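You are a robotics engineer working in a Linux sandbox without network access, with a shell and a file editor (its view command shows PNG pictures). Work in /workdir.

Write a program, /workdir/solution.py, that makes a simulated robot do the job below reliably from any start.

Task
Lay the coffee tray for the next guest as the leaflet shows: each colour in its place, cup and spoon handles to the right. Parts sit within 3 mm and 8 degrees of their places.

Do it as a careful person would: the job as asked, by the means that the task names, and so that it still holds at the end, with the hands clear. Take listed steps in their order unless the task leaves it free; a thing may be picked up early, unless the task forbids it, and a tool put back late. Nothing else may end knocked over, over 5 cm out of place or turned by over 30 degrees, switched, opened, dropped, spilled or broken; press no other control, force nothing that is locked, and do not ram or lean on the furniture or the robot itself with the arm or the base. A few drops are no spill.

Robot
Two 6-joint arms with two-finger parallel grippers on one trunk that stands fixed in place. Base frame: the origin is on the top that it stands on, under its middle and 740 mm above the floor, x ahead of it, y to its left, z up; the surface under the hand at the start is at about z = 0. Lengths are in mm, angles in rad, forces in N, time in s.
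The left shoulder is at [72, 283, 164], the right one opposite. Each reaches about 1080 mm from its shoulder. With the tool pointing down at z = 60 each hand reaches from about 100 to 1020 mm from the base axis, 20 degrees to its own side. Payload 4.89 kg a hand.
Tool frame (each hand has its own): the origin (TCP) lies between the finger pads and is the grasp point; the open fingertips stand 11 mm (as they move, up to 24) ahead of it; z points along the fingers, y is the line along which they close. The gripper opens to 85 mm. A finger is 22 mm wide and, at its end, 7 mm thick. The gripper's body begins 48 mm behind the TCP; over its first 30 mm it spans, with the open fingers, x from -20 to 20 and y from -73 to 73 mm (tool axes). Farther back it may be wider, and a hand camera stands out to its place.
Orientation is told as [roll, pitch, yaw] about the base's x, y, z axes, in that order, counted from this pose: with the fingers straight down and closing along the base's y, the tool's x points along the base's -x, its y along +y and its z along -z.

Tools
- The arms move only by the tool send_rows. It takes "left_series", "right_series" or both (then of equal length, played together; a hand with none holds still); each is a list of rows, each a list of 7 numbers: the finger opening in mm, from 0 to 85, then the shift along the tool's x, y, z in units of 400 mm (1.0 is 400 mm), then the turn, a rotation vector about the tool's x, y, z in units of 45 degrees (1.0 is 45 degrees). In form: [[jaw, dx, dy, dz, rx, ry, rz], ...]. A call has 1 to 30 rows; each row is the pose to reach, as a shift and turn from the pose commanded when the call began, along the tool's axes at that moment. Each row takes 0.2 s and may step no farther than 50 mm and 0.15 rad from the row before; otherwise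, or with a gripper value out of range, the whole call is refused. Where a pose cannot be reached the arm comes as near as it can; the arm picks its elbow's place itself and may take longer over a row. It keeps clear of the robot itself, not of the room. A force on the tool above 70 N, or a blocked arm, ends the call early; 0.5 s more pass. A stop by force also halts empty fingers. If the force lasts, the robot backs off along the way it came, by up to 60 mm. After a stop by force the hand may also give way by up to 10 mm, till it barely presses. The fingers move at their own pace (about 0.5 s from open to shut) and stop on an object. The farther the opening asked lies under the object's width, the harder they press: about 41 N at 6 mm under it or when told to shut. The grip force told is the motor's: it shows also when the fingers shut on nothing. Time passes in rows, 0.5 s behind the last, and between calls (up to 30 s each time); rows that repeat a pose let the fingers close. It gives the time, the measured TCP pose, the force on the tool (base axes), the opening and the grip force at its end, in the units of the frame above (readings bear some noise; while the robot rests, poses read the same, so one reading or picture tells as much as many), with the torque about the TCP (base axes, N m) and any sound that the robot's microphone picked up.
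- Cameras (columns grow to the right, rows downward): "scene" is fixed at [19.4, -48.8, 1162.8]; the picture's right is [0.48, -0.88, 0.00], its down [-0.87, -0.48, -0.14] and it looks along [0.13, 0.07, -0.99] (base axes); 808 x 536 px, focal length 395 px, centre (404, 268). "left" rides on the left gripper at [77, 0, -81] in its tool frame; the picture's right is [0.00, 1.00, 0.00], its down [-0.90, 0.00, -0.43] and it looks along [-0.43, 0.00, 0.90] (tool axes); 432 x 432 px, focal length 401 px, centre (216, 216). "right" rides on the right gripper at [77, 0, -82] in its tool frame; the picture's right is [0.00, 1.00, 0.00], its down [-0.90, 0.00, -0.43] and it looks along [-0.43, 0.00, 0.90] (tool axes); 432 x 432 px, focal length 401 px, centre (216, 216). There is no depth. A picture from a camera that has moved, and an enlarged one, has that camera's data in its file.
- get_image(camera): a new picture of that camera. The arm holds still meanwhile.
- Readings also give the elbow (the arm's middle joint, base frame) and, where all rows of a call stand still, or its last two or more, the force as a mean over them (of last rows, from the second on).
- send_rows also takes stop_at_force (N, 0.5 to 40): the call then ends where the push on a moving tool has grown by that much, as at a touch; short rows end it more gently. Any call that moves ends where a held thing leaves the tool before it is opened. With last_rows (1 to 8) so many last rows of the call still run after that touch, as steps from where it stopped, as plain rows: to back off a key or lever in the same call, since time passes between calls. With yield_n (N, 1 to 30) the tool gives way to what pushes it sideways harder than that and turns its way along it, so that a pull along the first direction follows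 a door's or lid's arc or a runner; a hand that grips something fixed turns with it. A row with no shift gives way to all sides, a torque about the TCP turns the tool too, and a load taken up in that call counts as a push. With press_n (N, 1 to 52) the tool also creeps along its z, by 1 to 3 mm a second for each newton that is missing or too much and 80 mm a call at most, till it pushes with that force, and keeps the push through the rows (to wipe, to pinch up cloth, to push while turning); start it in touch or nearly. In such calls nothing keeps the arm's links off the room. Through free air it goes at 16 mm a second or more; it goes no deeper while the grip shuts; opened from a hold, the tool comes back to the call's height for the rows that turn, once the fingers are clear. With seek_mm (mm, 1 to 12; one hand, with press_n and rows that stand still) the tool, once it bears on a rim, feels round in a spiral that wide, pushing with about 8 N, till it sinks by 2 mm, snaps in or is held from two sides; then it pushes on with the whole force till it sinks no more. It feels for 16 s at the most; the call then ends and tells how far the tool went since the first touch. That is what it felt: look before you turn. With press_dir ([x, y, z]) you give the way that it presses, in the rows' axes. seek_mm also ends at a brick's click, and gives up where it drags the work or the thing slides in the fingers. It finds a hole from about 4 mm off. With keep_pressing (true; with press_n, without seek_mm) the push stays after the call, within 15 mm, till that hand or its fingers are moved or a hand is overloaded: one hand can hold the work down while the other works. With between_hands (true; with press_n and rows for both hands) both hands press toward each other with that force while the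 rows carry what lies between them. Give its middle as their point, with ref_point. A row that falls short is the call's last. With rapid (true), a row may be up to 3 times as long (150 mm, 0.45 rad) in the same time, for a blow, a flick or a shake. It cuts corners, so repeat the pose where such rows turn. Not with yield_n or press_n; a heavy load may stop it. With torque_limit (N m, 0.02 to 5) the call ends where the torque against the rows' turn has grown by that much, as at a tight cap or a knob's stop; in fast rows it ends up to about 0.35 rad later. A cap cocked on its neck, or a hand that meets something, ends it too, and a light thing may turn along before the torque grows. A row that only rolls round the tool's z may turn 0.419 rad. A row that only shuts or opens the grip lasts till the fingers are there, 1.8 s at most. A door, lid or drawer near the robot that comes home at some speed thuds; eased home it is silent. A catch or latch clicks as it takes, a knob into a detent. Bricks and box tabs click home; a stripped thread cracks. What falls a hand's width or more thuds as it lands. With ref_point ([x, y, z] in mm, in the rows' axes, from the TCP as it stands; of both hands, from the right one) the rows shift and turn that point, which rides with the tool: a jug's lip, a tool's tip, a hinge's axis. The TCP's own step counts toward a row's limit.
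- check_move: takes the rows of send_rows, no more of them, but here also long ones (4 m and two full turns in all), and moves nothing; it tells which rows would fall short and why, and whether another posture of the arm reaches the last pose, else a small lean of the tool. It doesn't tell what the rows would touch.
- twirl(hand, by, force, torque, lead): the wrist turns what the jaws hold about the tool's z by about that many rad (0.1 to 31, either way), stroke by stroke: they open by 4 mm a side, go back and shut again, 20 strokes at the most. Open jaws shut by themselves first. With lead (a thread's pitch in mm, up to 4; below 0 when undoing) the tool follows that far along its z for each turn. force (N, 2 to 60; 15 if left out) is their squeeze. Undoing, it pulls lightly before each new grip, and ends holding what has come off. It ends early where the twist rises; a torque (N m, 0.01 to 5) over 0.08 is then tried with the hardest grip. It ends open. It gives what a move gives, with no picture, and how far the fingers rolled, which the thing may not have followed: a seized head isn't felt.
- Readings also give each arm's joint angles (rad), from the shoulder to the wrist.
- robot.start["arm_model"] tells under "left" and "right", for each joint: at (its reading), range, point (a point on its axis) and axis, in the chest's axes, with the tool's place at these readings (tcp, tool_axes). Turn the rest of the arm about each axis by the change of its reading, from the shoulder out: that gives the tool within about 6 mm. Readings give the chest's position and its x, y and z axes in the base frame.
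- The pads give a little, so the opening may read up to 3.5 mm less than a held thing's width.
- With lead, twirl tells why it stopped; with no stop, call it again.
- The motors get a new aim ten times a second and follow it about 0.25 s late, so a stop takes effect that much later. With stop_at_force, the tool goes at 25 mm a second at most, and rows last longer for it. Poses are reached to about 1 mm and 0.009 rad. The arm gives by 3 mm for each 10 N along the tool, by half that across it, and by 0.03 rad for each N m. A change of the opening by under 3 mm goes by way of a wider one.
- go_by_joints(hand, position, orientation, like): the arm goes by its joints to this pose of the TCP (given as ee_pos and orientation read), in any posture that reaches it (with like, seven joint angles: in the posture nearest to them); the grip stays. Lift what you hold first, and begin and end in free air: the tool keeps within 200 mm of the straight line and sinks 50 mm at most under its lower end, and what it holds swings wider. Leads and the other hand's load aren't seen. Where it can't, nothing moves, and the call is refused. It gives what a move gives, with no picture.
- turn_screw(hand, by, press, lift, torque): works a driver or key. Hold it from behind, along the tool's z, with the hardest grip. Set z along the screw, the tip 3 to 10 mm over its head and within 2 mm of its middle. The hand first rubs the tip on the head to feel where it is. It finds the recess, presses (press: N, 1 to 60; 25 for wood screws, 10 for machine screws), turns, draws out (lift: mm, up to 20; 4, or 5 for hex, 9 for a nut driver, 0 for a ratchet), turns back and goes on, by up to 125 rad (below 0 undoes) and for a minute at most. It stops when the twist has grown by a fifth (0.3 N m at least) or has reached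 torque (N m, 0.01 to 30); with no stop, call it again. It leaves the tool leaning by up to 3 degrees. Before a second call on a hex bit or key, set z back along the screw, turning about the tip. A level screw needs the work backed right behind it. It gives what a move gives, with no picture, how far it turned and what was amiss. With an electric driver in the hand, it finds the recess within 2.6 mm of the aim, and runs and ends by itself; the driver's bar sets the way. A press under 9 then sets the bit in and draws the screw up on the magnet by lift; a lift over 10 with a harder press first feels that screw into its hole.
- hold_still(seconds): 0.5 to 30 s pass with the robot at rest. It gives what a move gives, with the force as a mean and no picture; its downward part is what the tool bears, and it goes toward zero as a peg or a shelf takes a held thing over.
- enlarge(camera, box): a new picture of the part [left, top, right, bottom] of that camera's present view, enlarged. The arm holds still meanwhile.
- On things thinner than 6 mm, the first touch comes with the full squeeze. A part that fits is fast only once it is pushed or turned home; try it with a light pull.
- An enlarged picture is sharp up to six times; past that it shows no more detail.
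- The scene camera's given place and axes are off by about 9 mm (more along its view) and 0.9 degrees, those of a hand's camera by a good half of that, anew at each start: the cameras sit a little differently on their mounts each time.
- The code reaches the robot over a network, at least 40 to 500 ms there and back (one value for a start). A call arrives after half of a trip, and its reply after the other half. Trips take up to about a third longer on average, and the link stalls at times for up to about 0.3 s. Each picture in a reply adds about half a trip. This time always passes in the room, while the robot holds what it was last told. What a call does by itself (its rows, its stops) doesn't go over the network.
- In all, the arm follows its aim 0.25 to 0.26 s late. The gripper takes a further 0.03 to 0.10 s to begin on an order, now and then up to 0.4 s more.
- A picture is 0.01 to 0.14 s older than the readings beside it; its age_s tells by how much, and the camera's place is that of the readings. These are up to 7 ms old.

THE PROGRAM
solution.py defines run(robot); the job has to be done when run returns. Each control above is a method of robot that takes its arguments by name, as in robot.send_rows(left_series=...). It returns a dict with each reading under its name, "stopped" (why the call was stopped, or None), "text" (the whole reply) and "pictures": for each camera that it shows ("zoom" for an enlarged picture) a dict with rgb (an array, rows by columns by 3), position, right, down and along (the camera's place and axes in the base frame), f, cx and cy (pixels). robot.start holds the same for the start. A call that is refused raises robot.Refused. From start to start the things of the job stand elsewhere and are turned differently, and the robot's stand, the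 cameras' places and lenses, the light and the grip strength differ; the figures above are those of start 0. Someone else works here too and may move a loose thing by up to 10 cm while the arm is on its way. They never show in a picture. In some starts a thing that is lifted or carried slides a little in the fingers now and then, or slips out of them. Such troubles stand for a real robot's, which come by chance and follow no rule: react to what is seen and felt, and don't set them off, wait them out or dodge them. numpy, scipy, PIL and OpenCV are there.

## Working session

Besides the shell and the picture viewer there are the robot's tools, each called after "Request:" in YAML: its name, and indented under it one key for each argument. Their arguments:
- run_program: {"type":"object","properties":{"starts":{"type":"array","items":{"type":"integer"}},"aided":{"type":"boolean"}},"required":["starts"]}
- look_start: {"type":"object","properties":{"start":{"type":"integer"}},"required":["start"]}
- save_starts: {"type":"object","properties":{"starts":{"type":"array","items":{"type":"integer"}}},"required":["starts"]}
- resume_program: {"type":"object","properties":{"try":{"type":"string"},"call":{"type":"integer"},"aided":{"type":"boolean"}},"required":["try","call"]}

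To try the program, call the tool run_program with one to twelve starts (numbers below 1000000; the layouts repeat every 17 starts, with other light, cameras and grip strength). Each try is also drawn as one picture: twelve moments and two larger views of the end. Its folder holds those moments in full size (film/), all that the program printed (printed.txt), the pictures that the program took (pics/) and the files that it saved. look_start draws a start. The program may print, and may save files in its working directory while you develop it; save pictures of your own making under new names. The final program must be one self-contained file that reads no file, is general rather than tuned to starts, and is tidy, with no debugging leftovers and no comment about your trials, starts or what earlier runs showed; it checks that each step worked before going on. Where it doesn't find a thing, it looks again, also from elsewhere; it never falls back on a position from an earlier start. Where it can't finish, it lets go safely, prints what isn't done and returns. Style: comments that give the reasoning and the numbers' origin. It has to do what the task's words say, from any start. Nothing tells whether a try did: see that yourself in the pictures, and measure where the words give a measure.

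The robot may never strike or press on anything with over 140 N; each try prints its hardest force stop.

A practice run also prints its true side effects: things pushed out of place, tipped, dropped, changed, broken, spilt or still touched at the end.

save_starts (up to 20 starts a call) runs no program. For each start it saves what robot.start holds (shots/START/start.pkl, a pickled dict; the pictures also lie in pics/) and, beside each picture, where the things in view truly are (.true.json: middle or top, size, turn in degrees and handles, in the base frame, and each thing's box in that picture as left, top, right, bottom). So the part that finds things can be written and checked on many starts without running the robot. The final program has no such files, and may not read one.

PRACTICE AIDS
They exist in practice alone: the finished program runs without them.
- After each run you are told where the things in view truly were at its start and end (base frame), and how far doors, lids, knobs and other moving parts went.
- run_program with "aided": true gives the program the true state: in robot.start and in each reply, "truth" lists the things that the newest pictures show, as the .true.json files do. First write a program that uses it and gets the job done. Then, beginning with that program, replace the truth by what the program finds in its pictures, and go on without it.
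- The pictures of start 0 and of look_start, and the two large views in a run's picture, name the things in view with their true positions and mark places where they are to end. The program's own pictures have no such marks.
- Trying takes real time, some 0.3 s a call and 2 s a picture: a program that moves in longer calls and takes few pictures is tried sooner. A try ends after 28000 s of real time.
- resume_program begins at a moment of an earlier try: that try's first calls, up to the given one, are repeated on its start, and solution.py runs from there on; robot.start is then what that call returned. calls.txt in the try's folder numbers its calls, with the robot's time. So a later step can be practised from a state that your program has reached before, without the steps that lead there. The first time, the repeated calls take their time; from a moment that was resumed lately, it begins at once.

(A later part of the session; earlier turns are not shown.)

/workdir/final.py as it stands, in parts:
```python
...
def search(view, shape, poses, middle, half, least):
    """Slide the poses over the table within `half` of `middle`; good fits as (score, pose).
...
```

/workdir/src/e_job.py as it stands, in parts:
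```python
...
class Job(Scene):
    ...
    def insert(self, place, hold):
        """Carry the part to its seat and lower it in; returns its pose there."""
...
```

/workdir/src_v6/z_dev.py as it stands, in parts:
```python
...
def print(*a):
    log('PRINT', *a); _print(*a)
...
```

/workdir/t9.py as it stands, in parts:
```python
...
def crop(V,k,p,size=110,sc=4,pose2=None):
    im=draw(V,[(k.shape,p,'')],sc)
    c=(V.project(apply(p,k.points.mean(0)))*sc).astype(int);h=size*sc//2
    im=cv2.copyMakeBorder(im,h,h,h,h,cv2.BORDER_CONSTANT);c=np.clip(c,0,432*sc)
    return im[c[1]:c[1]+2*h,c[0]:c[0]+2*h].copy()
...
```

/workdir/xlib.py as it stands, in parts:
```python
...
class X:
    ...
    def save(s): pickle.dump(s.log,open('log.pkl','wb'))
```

View /workdir/v/a207.png

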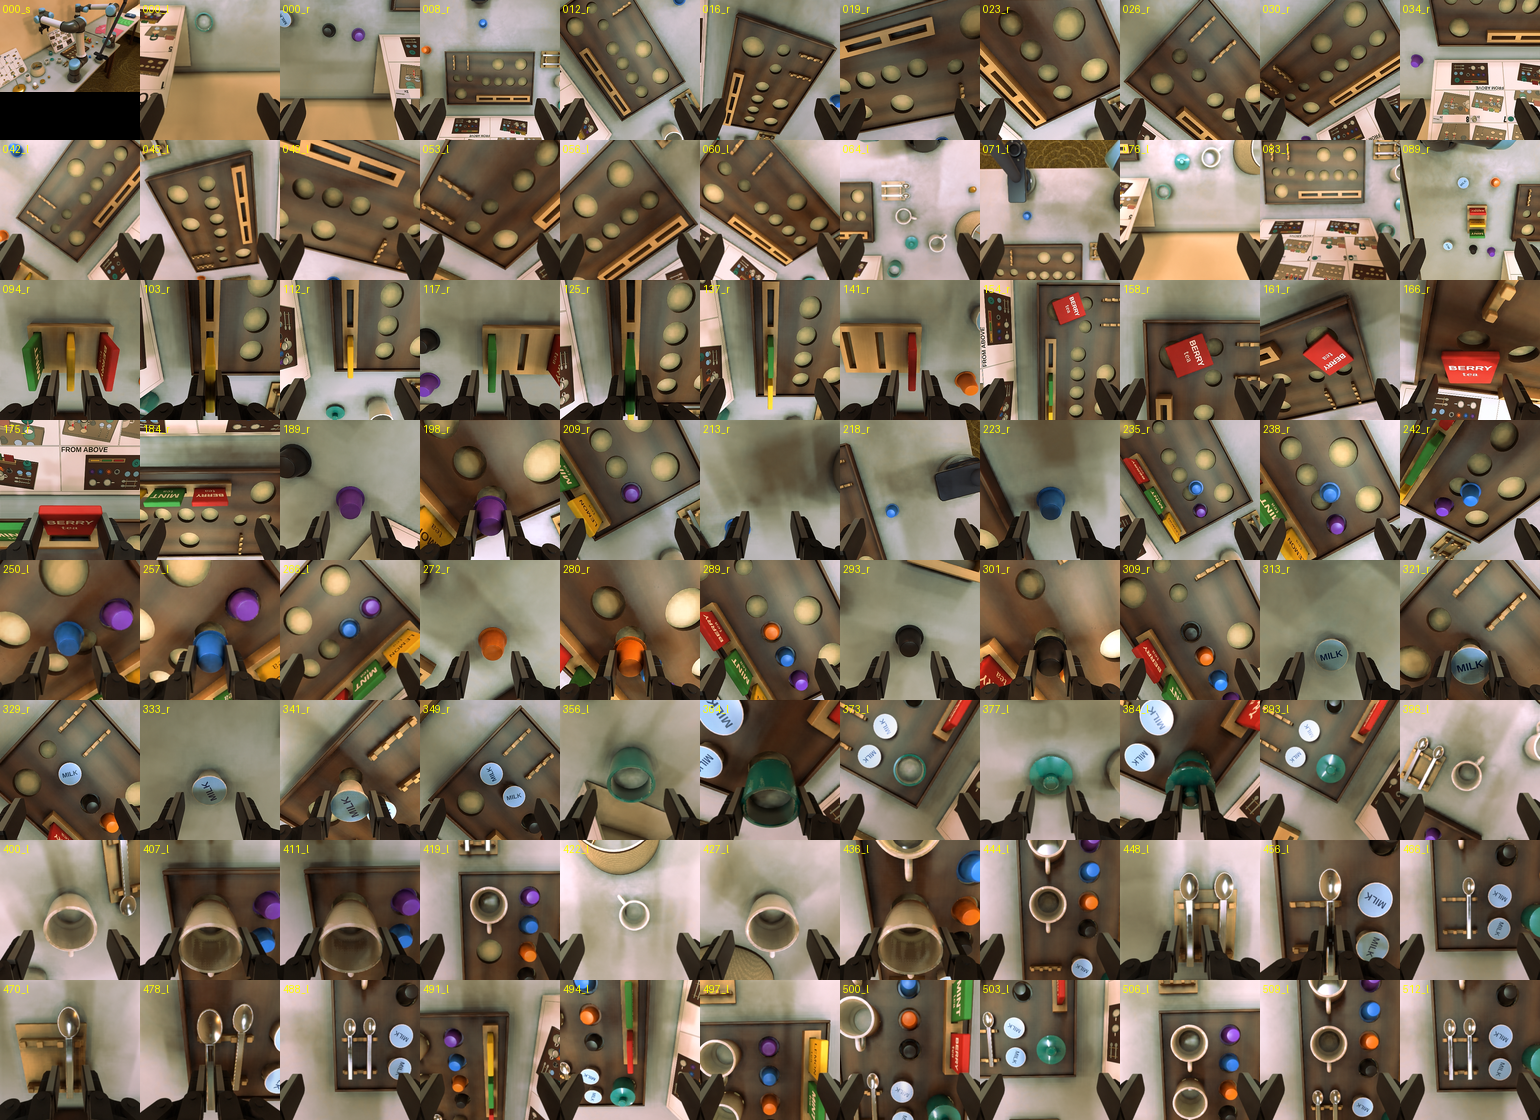

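View /workdir/v/a213.png

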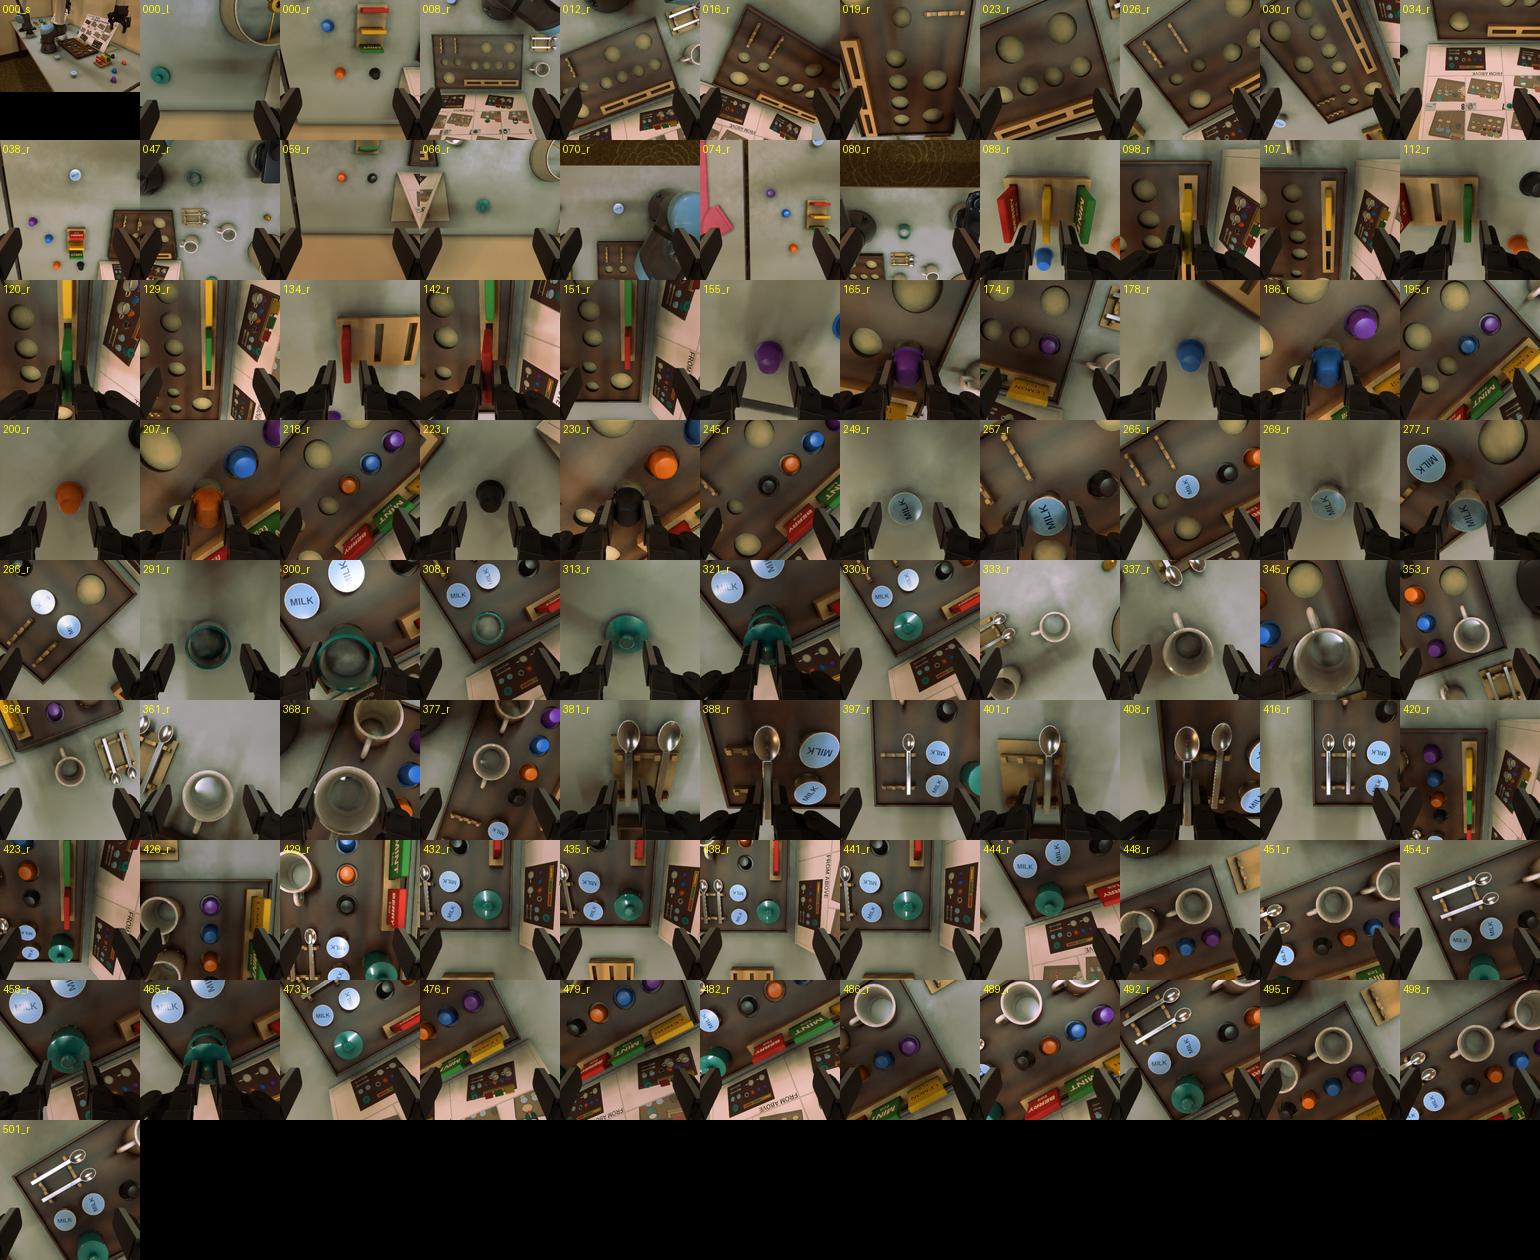

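```bash
cd /workdir && python3 - <<'E'
import re,glob,numpy as np,collections
D=collections.defaultdict(list); L=[]
for f in sorted(glob.glob('runs/02[5-9]*/dev.txt')+glob.glob('runs/03*/dev.txt')+glob.glob('runs/04*/dev.txt')):
    pot=None
    for l in open(f):
        m=re.search(r'laid (\D+?)(?: \d)? \d+ (\S+) (\S+) \[([^\]]*)\]',l)
        if m and float(m[2])>.55 and float(m[3])>.25:
            v=np.array(m[4].split(),float); D[m[1]].append(np.hypot(*v))
            if m[1]=='sugar pot': pot=v
            if m[1]=='lid' and pot is not None: L.append([np.hypot(*(v+k*pot)) for k in (0,.5,1)])
for k,v in D.items(): print(k,len(v),np.percentile(v,[50,90,99,100]).round(2),(np.array(v)>2.2).sum())
print('lid against pot / halfway / seat'); print(np.percentile(L,[50,90,99,100],axis=0).round(2))
E
python3 - <<'E'
import sys; sys.path.insert(0,'/workdir')
import os; os.chdir('/workdir')
from PIL import Image
import glob
ims=[Image.open(glob.glob('runs/041_start213/pics/%d_*.png'%n)[0]).crop((136,136,296,296)).resize((320,320),Image.LANCZOS) for n in (308,330,432,435,473)]
o=Image.new('RGB',(1600,320))
for i,m in enumerate(ims): o.paste(m,(320*i,0))
o.save('v/l213.png')
E
```

```text
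tea packet 416 [ 0.74  1.63 10.57 11.36] 35
capsule 501 [0.75 1.3  1.73 2.14] 0
milk pot 245 [0.77 1.37 2.33 3.25] 5
sugar pot 62 [0.76 1.17 1.58 1.61] 0
lid 111 [0.74 1.25 1.74 1.85] 0
cup 305 [0.4  0.71 1.01 1.13] 0
spoon 273 [0.85 1.91 3.5  5.97] 15
lid against pot / halfway / seat
[[0.74 0.76 1.03]
 [1.26 1.53 1.88]
 [1.74 1.89 2.34]
 [1.85 2.04 2.39]]
```

View /workdir/v/l213.png

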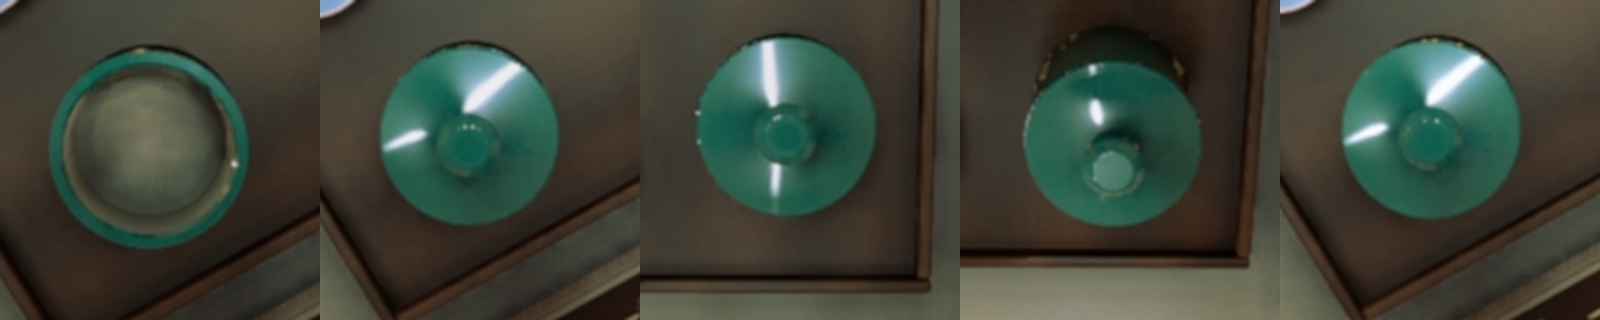

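```bash
cd /workdir && python3 - <<'E'
import glob,os
from PIL import Image,ImageDraw
for name,runs in (('a',(200,201,202)),('b',(203,204,205)),('c',(206,208,209,211))):
    S=100;W=15
    o=Image.new('RGB',(S*W,len(runs)*(4*S+6)))
    for r,n in enumerate(runs):
        fs=sorted([f for f in glob.glob('runs/041_start%d/pics/*.png'%n) if 'zoom' not in f],key=lambda f:int(os.path.basename(f).split('_')[0]))[-65:-5]
        for i,f in enumerate(fs):
            m=Image.open(f).convert('RGB').resize((S,S),Image.LANCZOS); ImageDraw.Draw(m).text((1,0),(str(n)+' ' if i%W==0 else '')+os.path.basename(f)[:3],fill=(255,255,0))
            o.paste(m,(S*(i%W),r*(4*S+6)+S*(i//W)))
    o.save('v/s41%s.png'%name)
E
cmp solution.py final_041.py && cmp solution.py runs/041_start200/solution.py && echo "solution.py is the tested file"
```

```text
solution.py is the tested file
```

View /workdir/v/s41a.png

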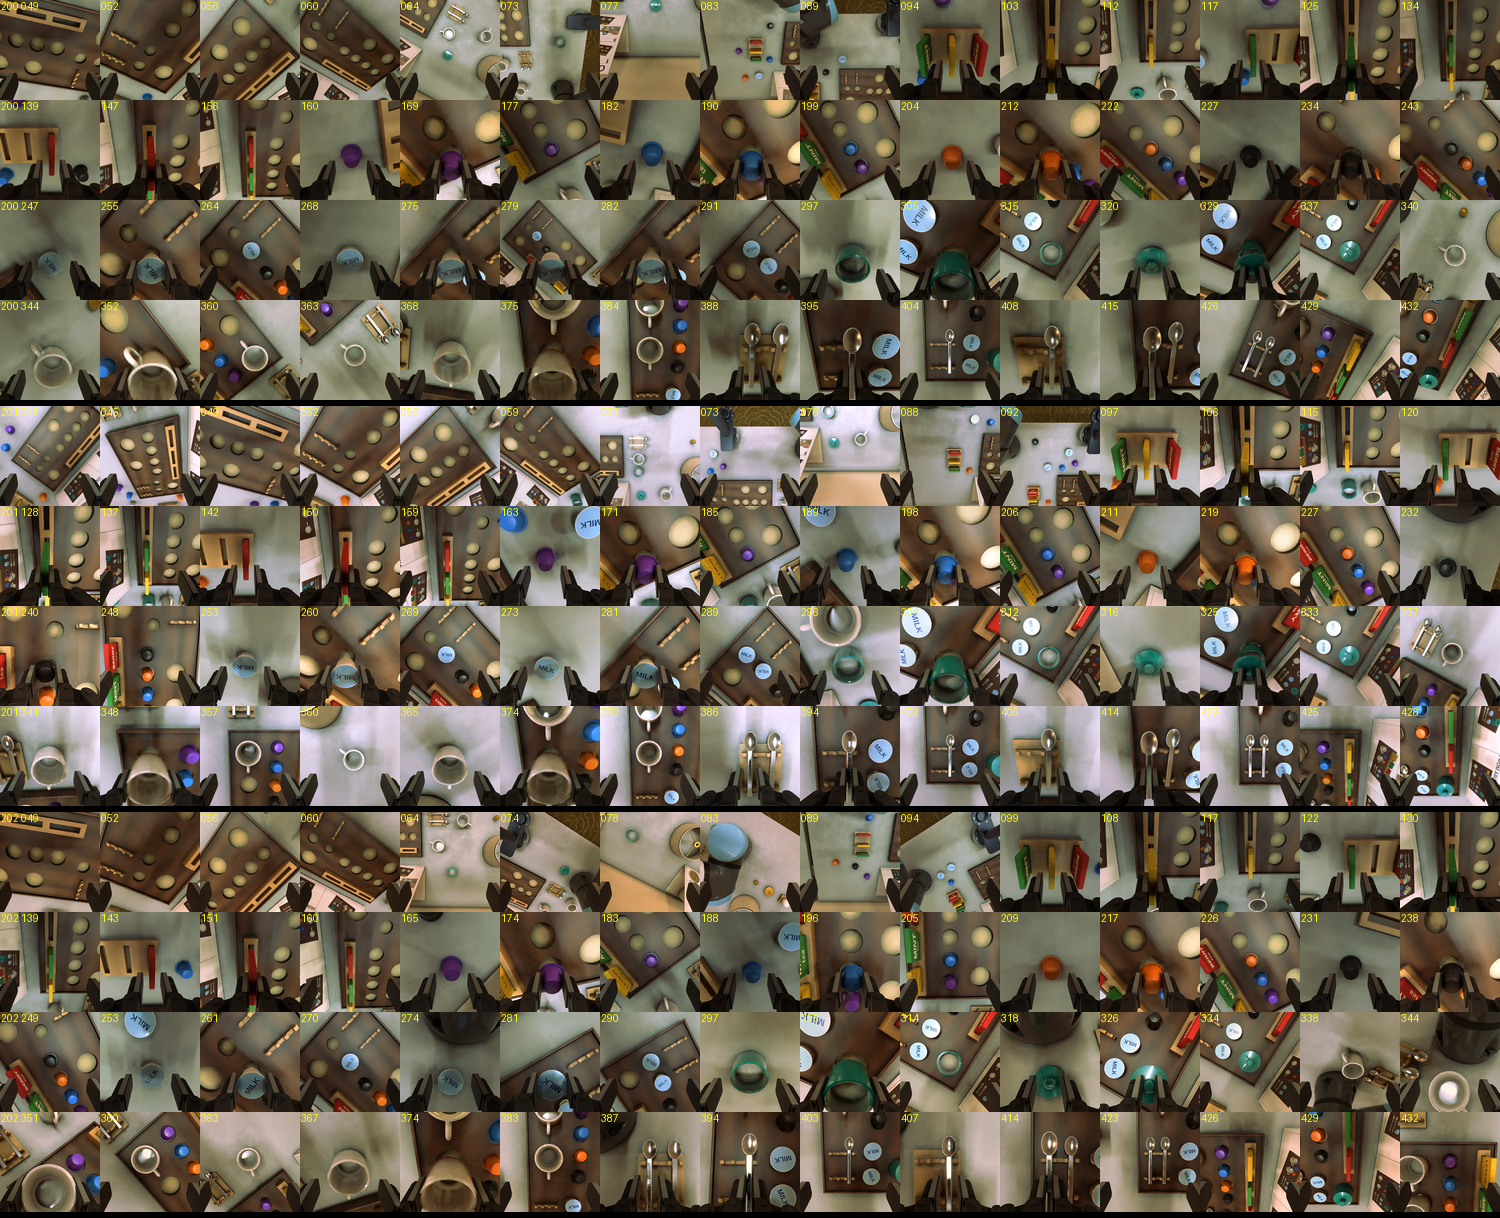

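View /workdir/v/s41b.png

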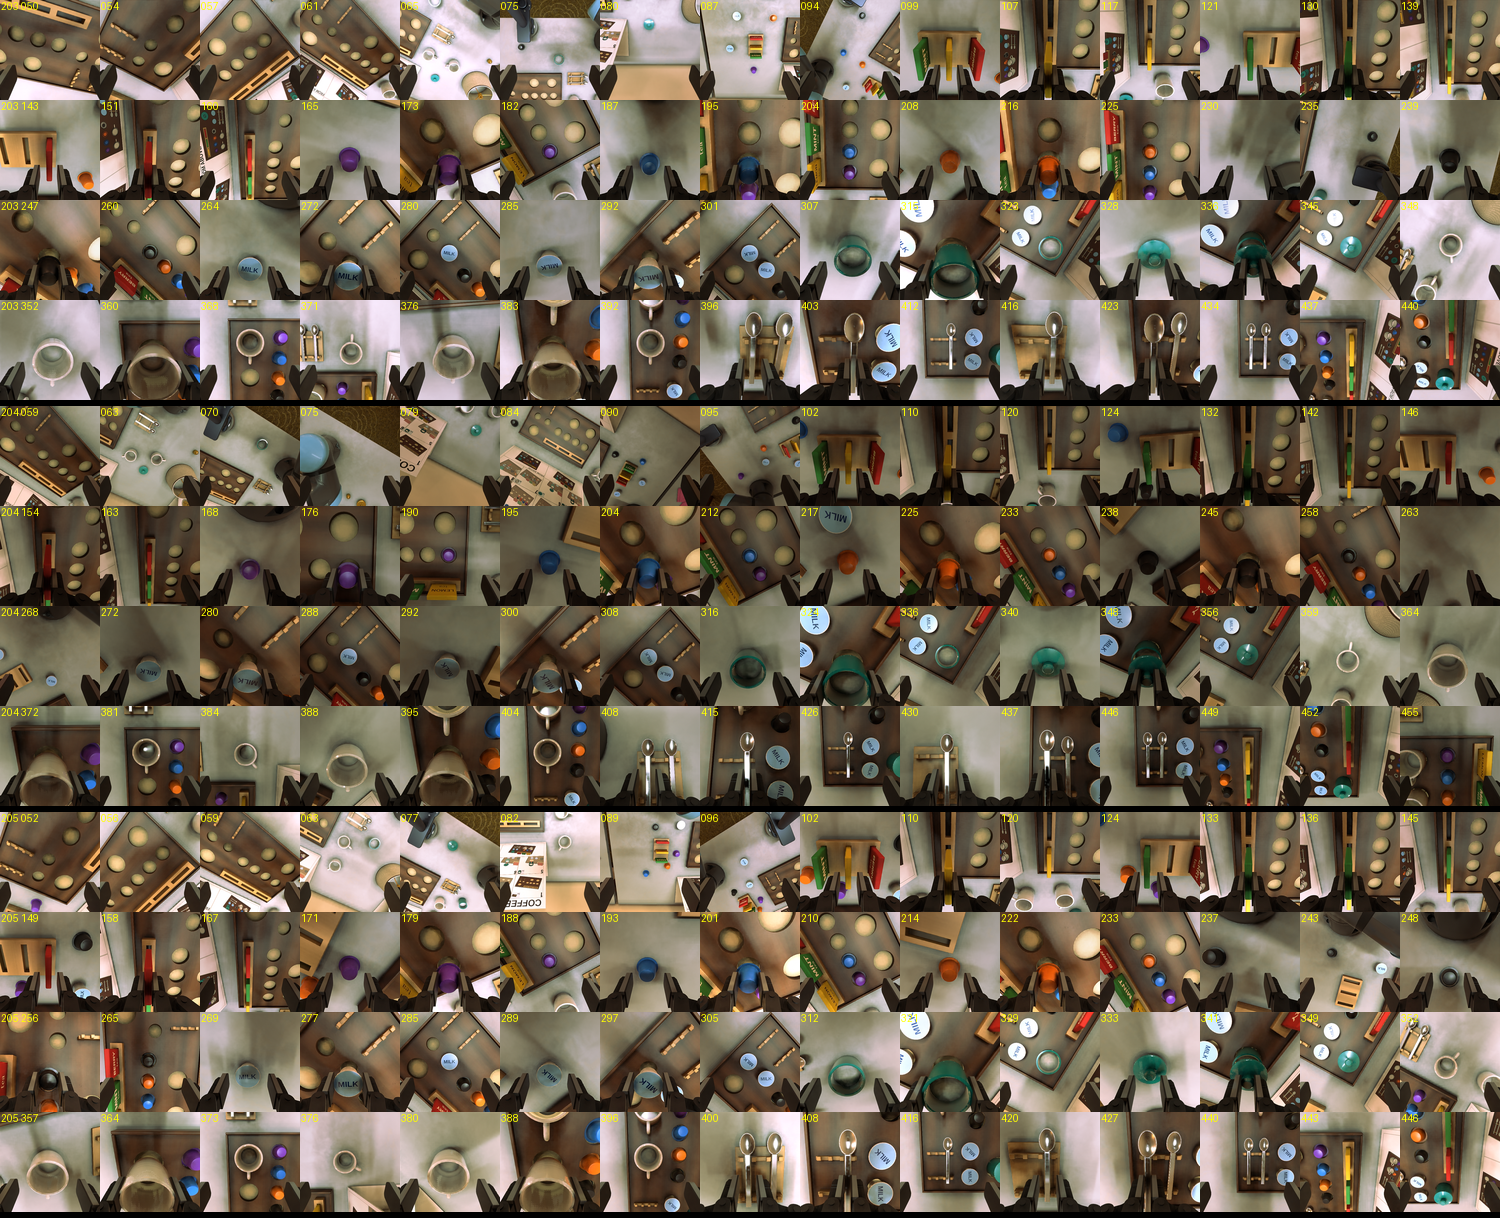

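View /workdir/v/s41c.png

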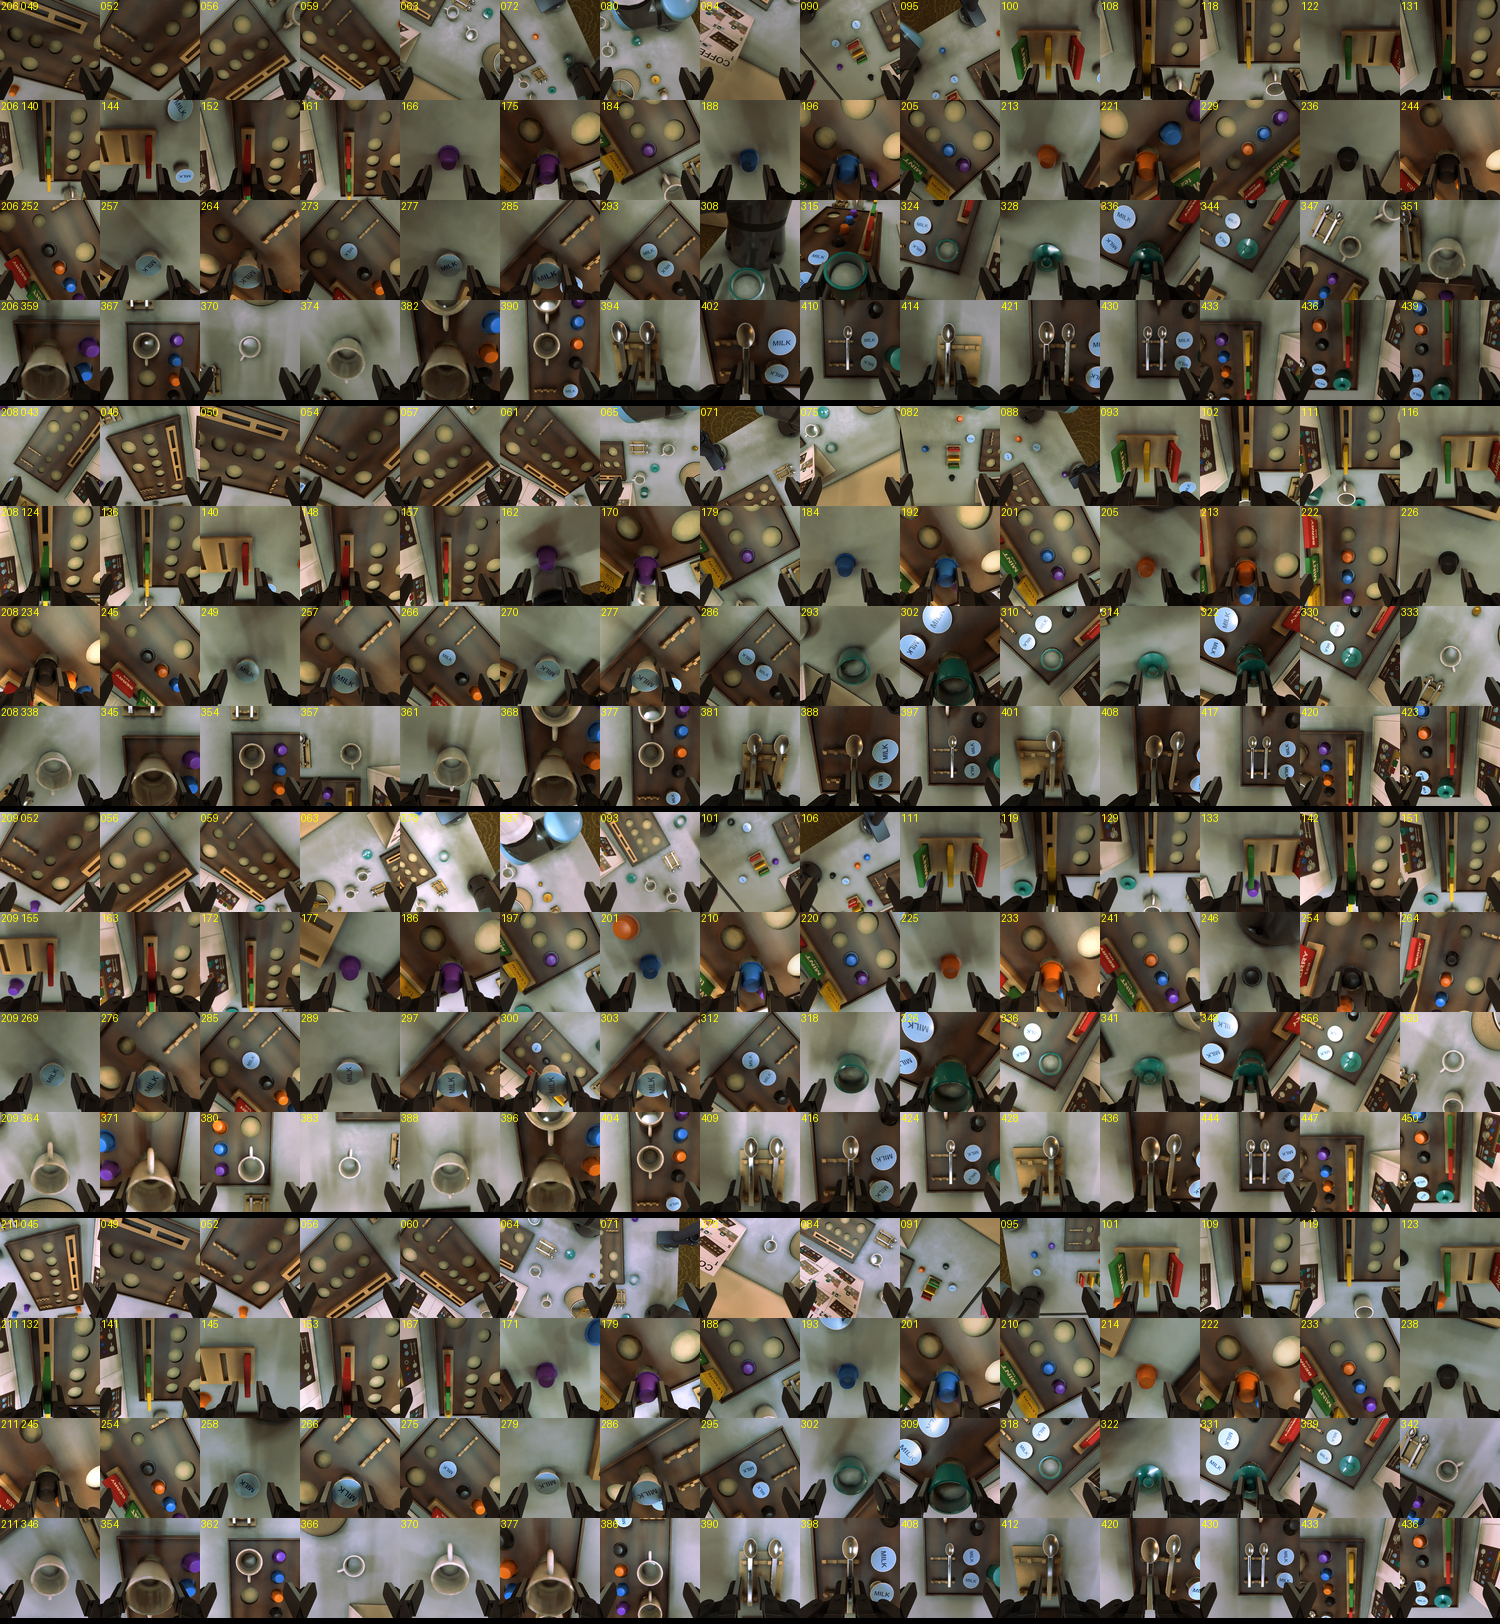

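```bash
cd /workdir && cmp solution.py final_041.py && echo identical && python3 -m py_compile solution.py && echo compiles && wc -l solution.py && echo "--- imports" && grep -nE '^(import|from) ' solution.py && echo "--- leftovers" && grep -nEi 'truth|pickle|imwrite|imread|\.save\(|[^_.a-z]open\(|debug|TODO|start [0-9]+|trial|earlier run' solution.py; echo done
```

```text
identical
compiles
2204 solution.py
--- imports
13:import itertools
14:from contextlib import suppress
15:from dataclasses import dataclass, field
16:from functools import cache
18:import cv2
19:import numpy as np
20:from scipy import ndimage
21:from scipy.optimize import least_squares
22:from scipy.spatial.transform import Rotation
--- leftovers
done
```

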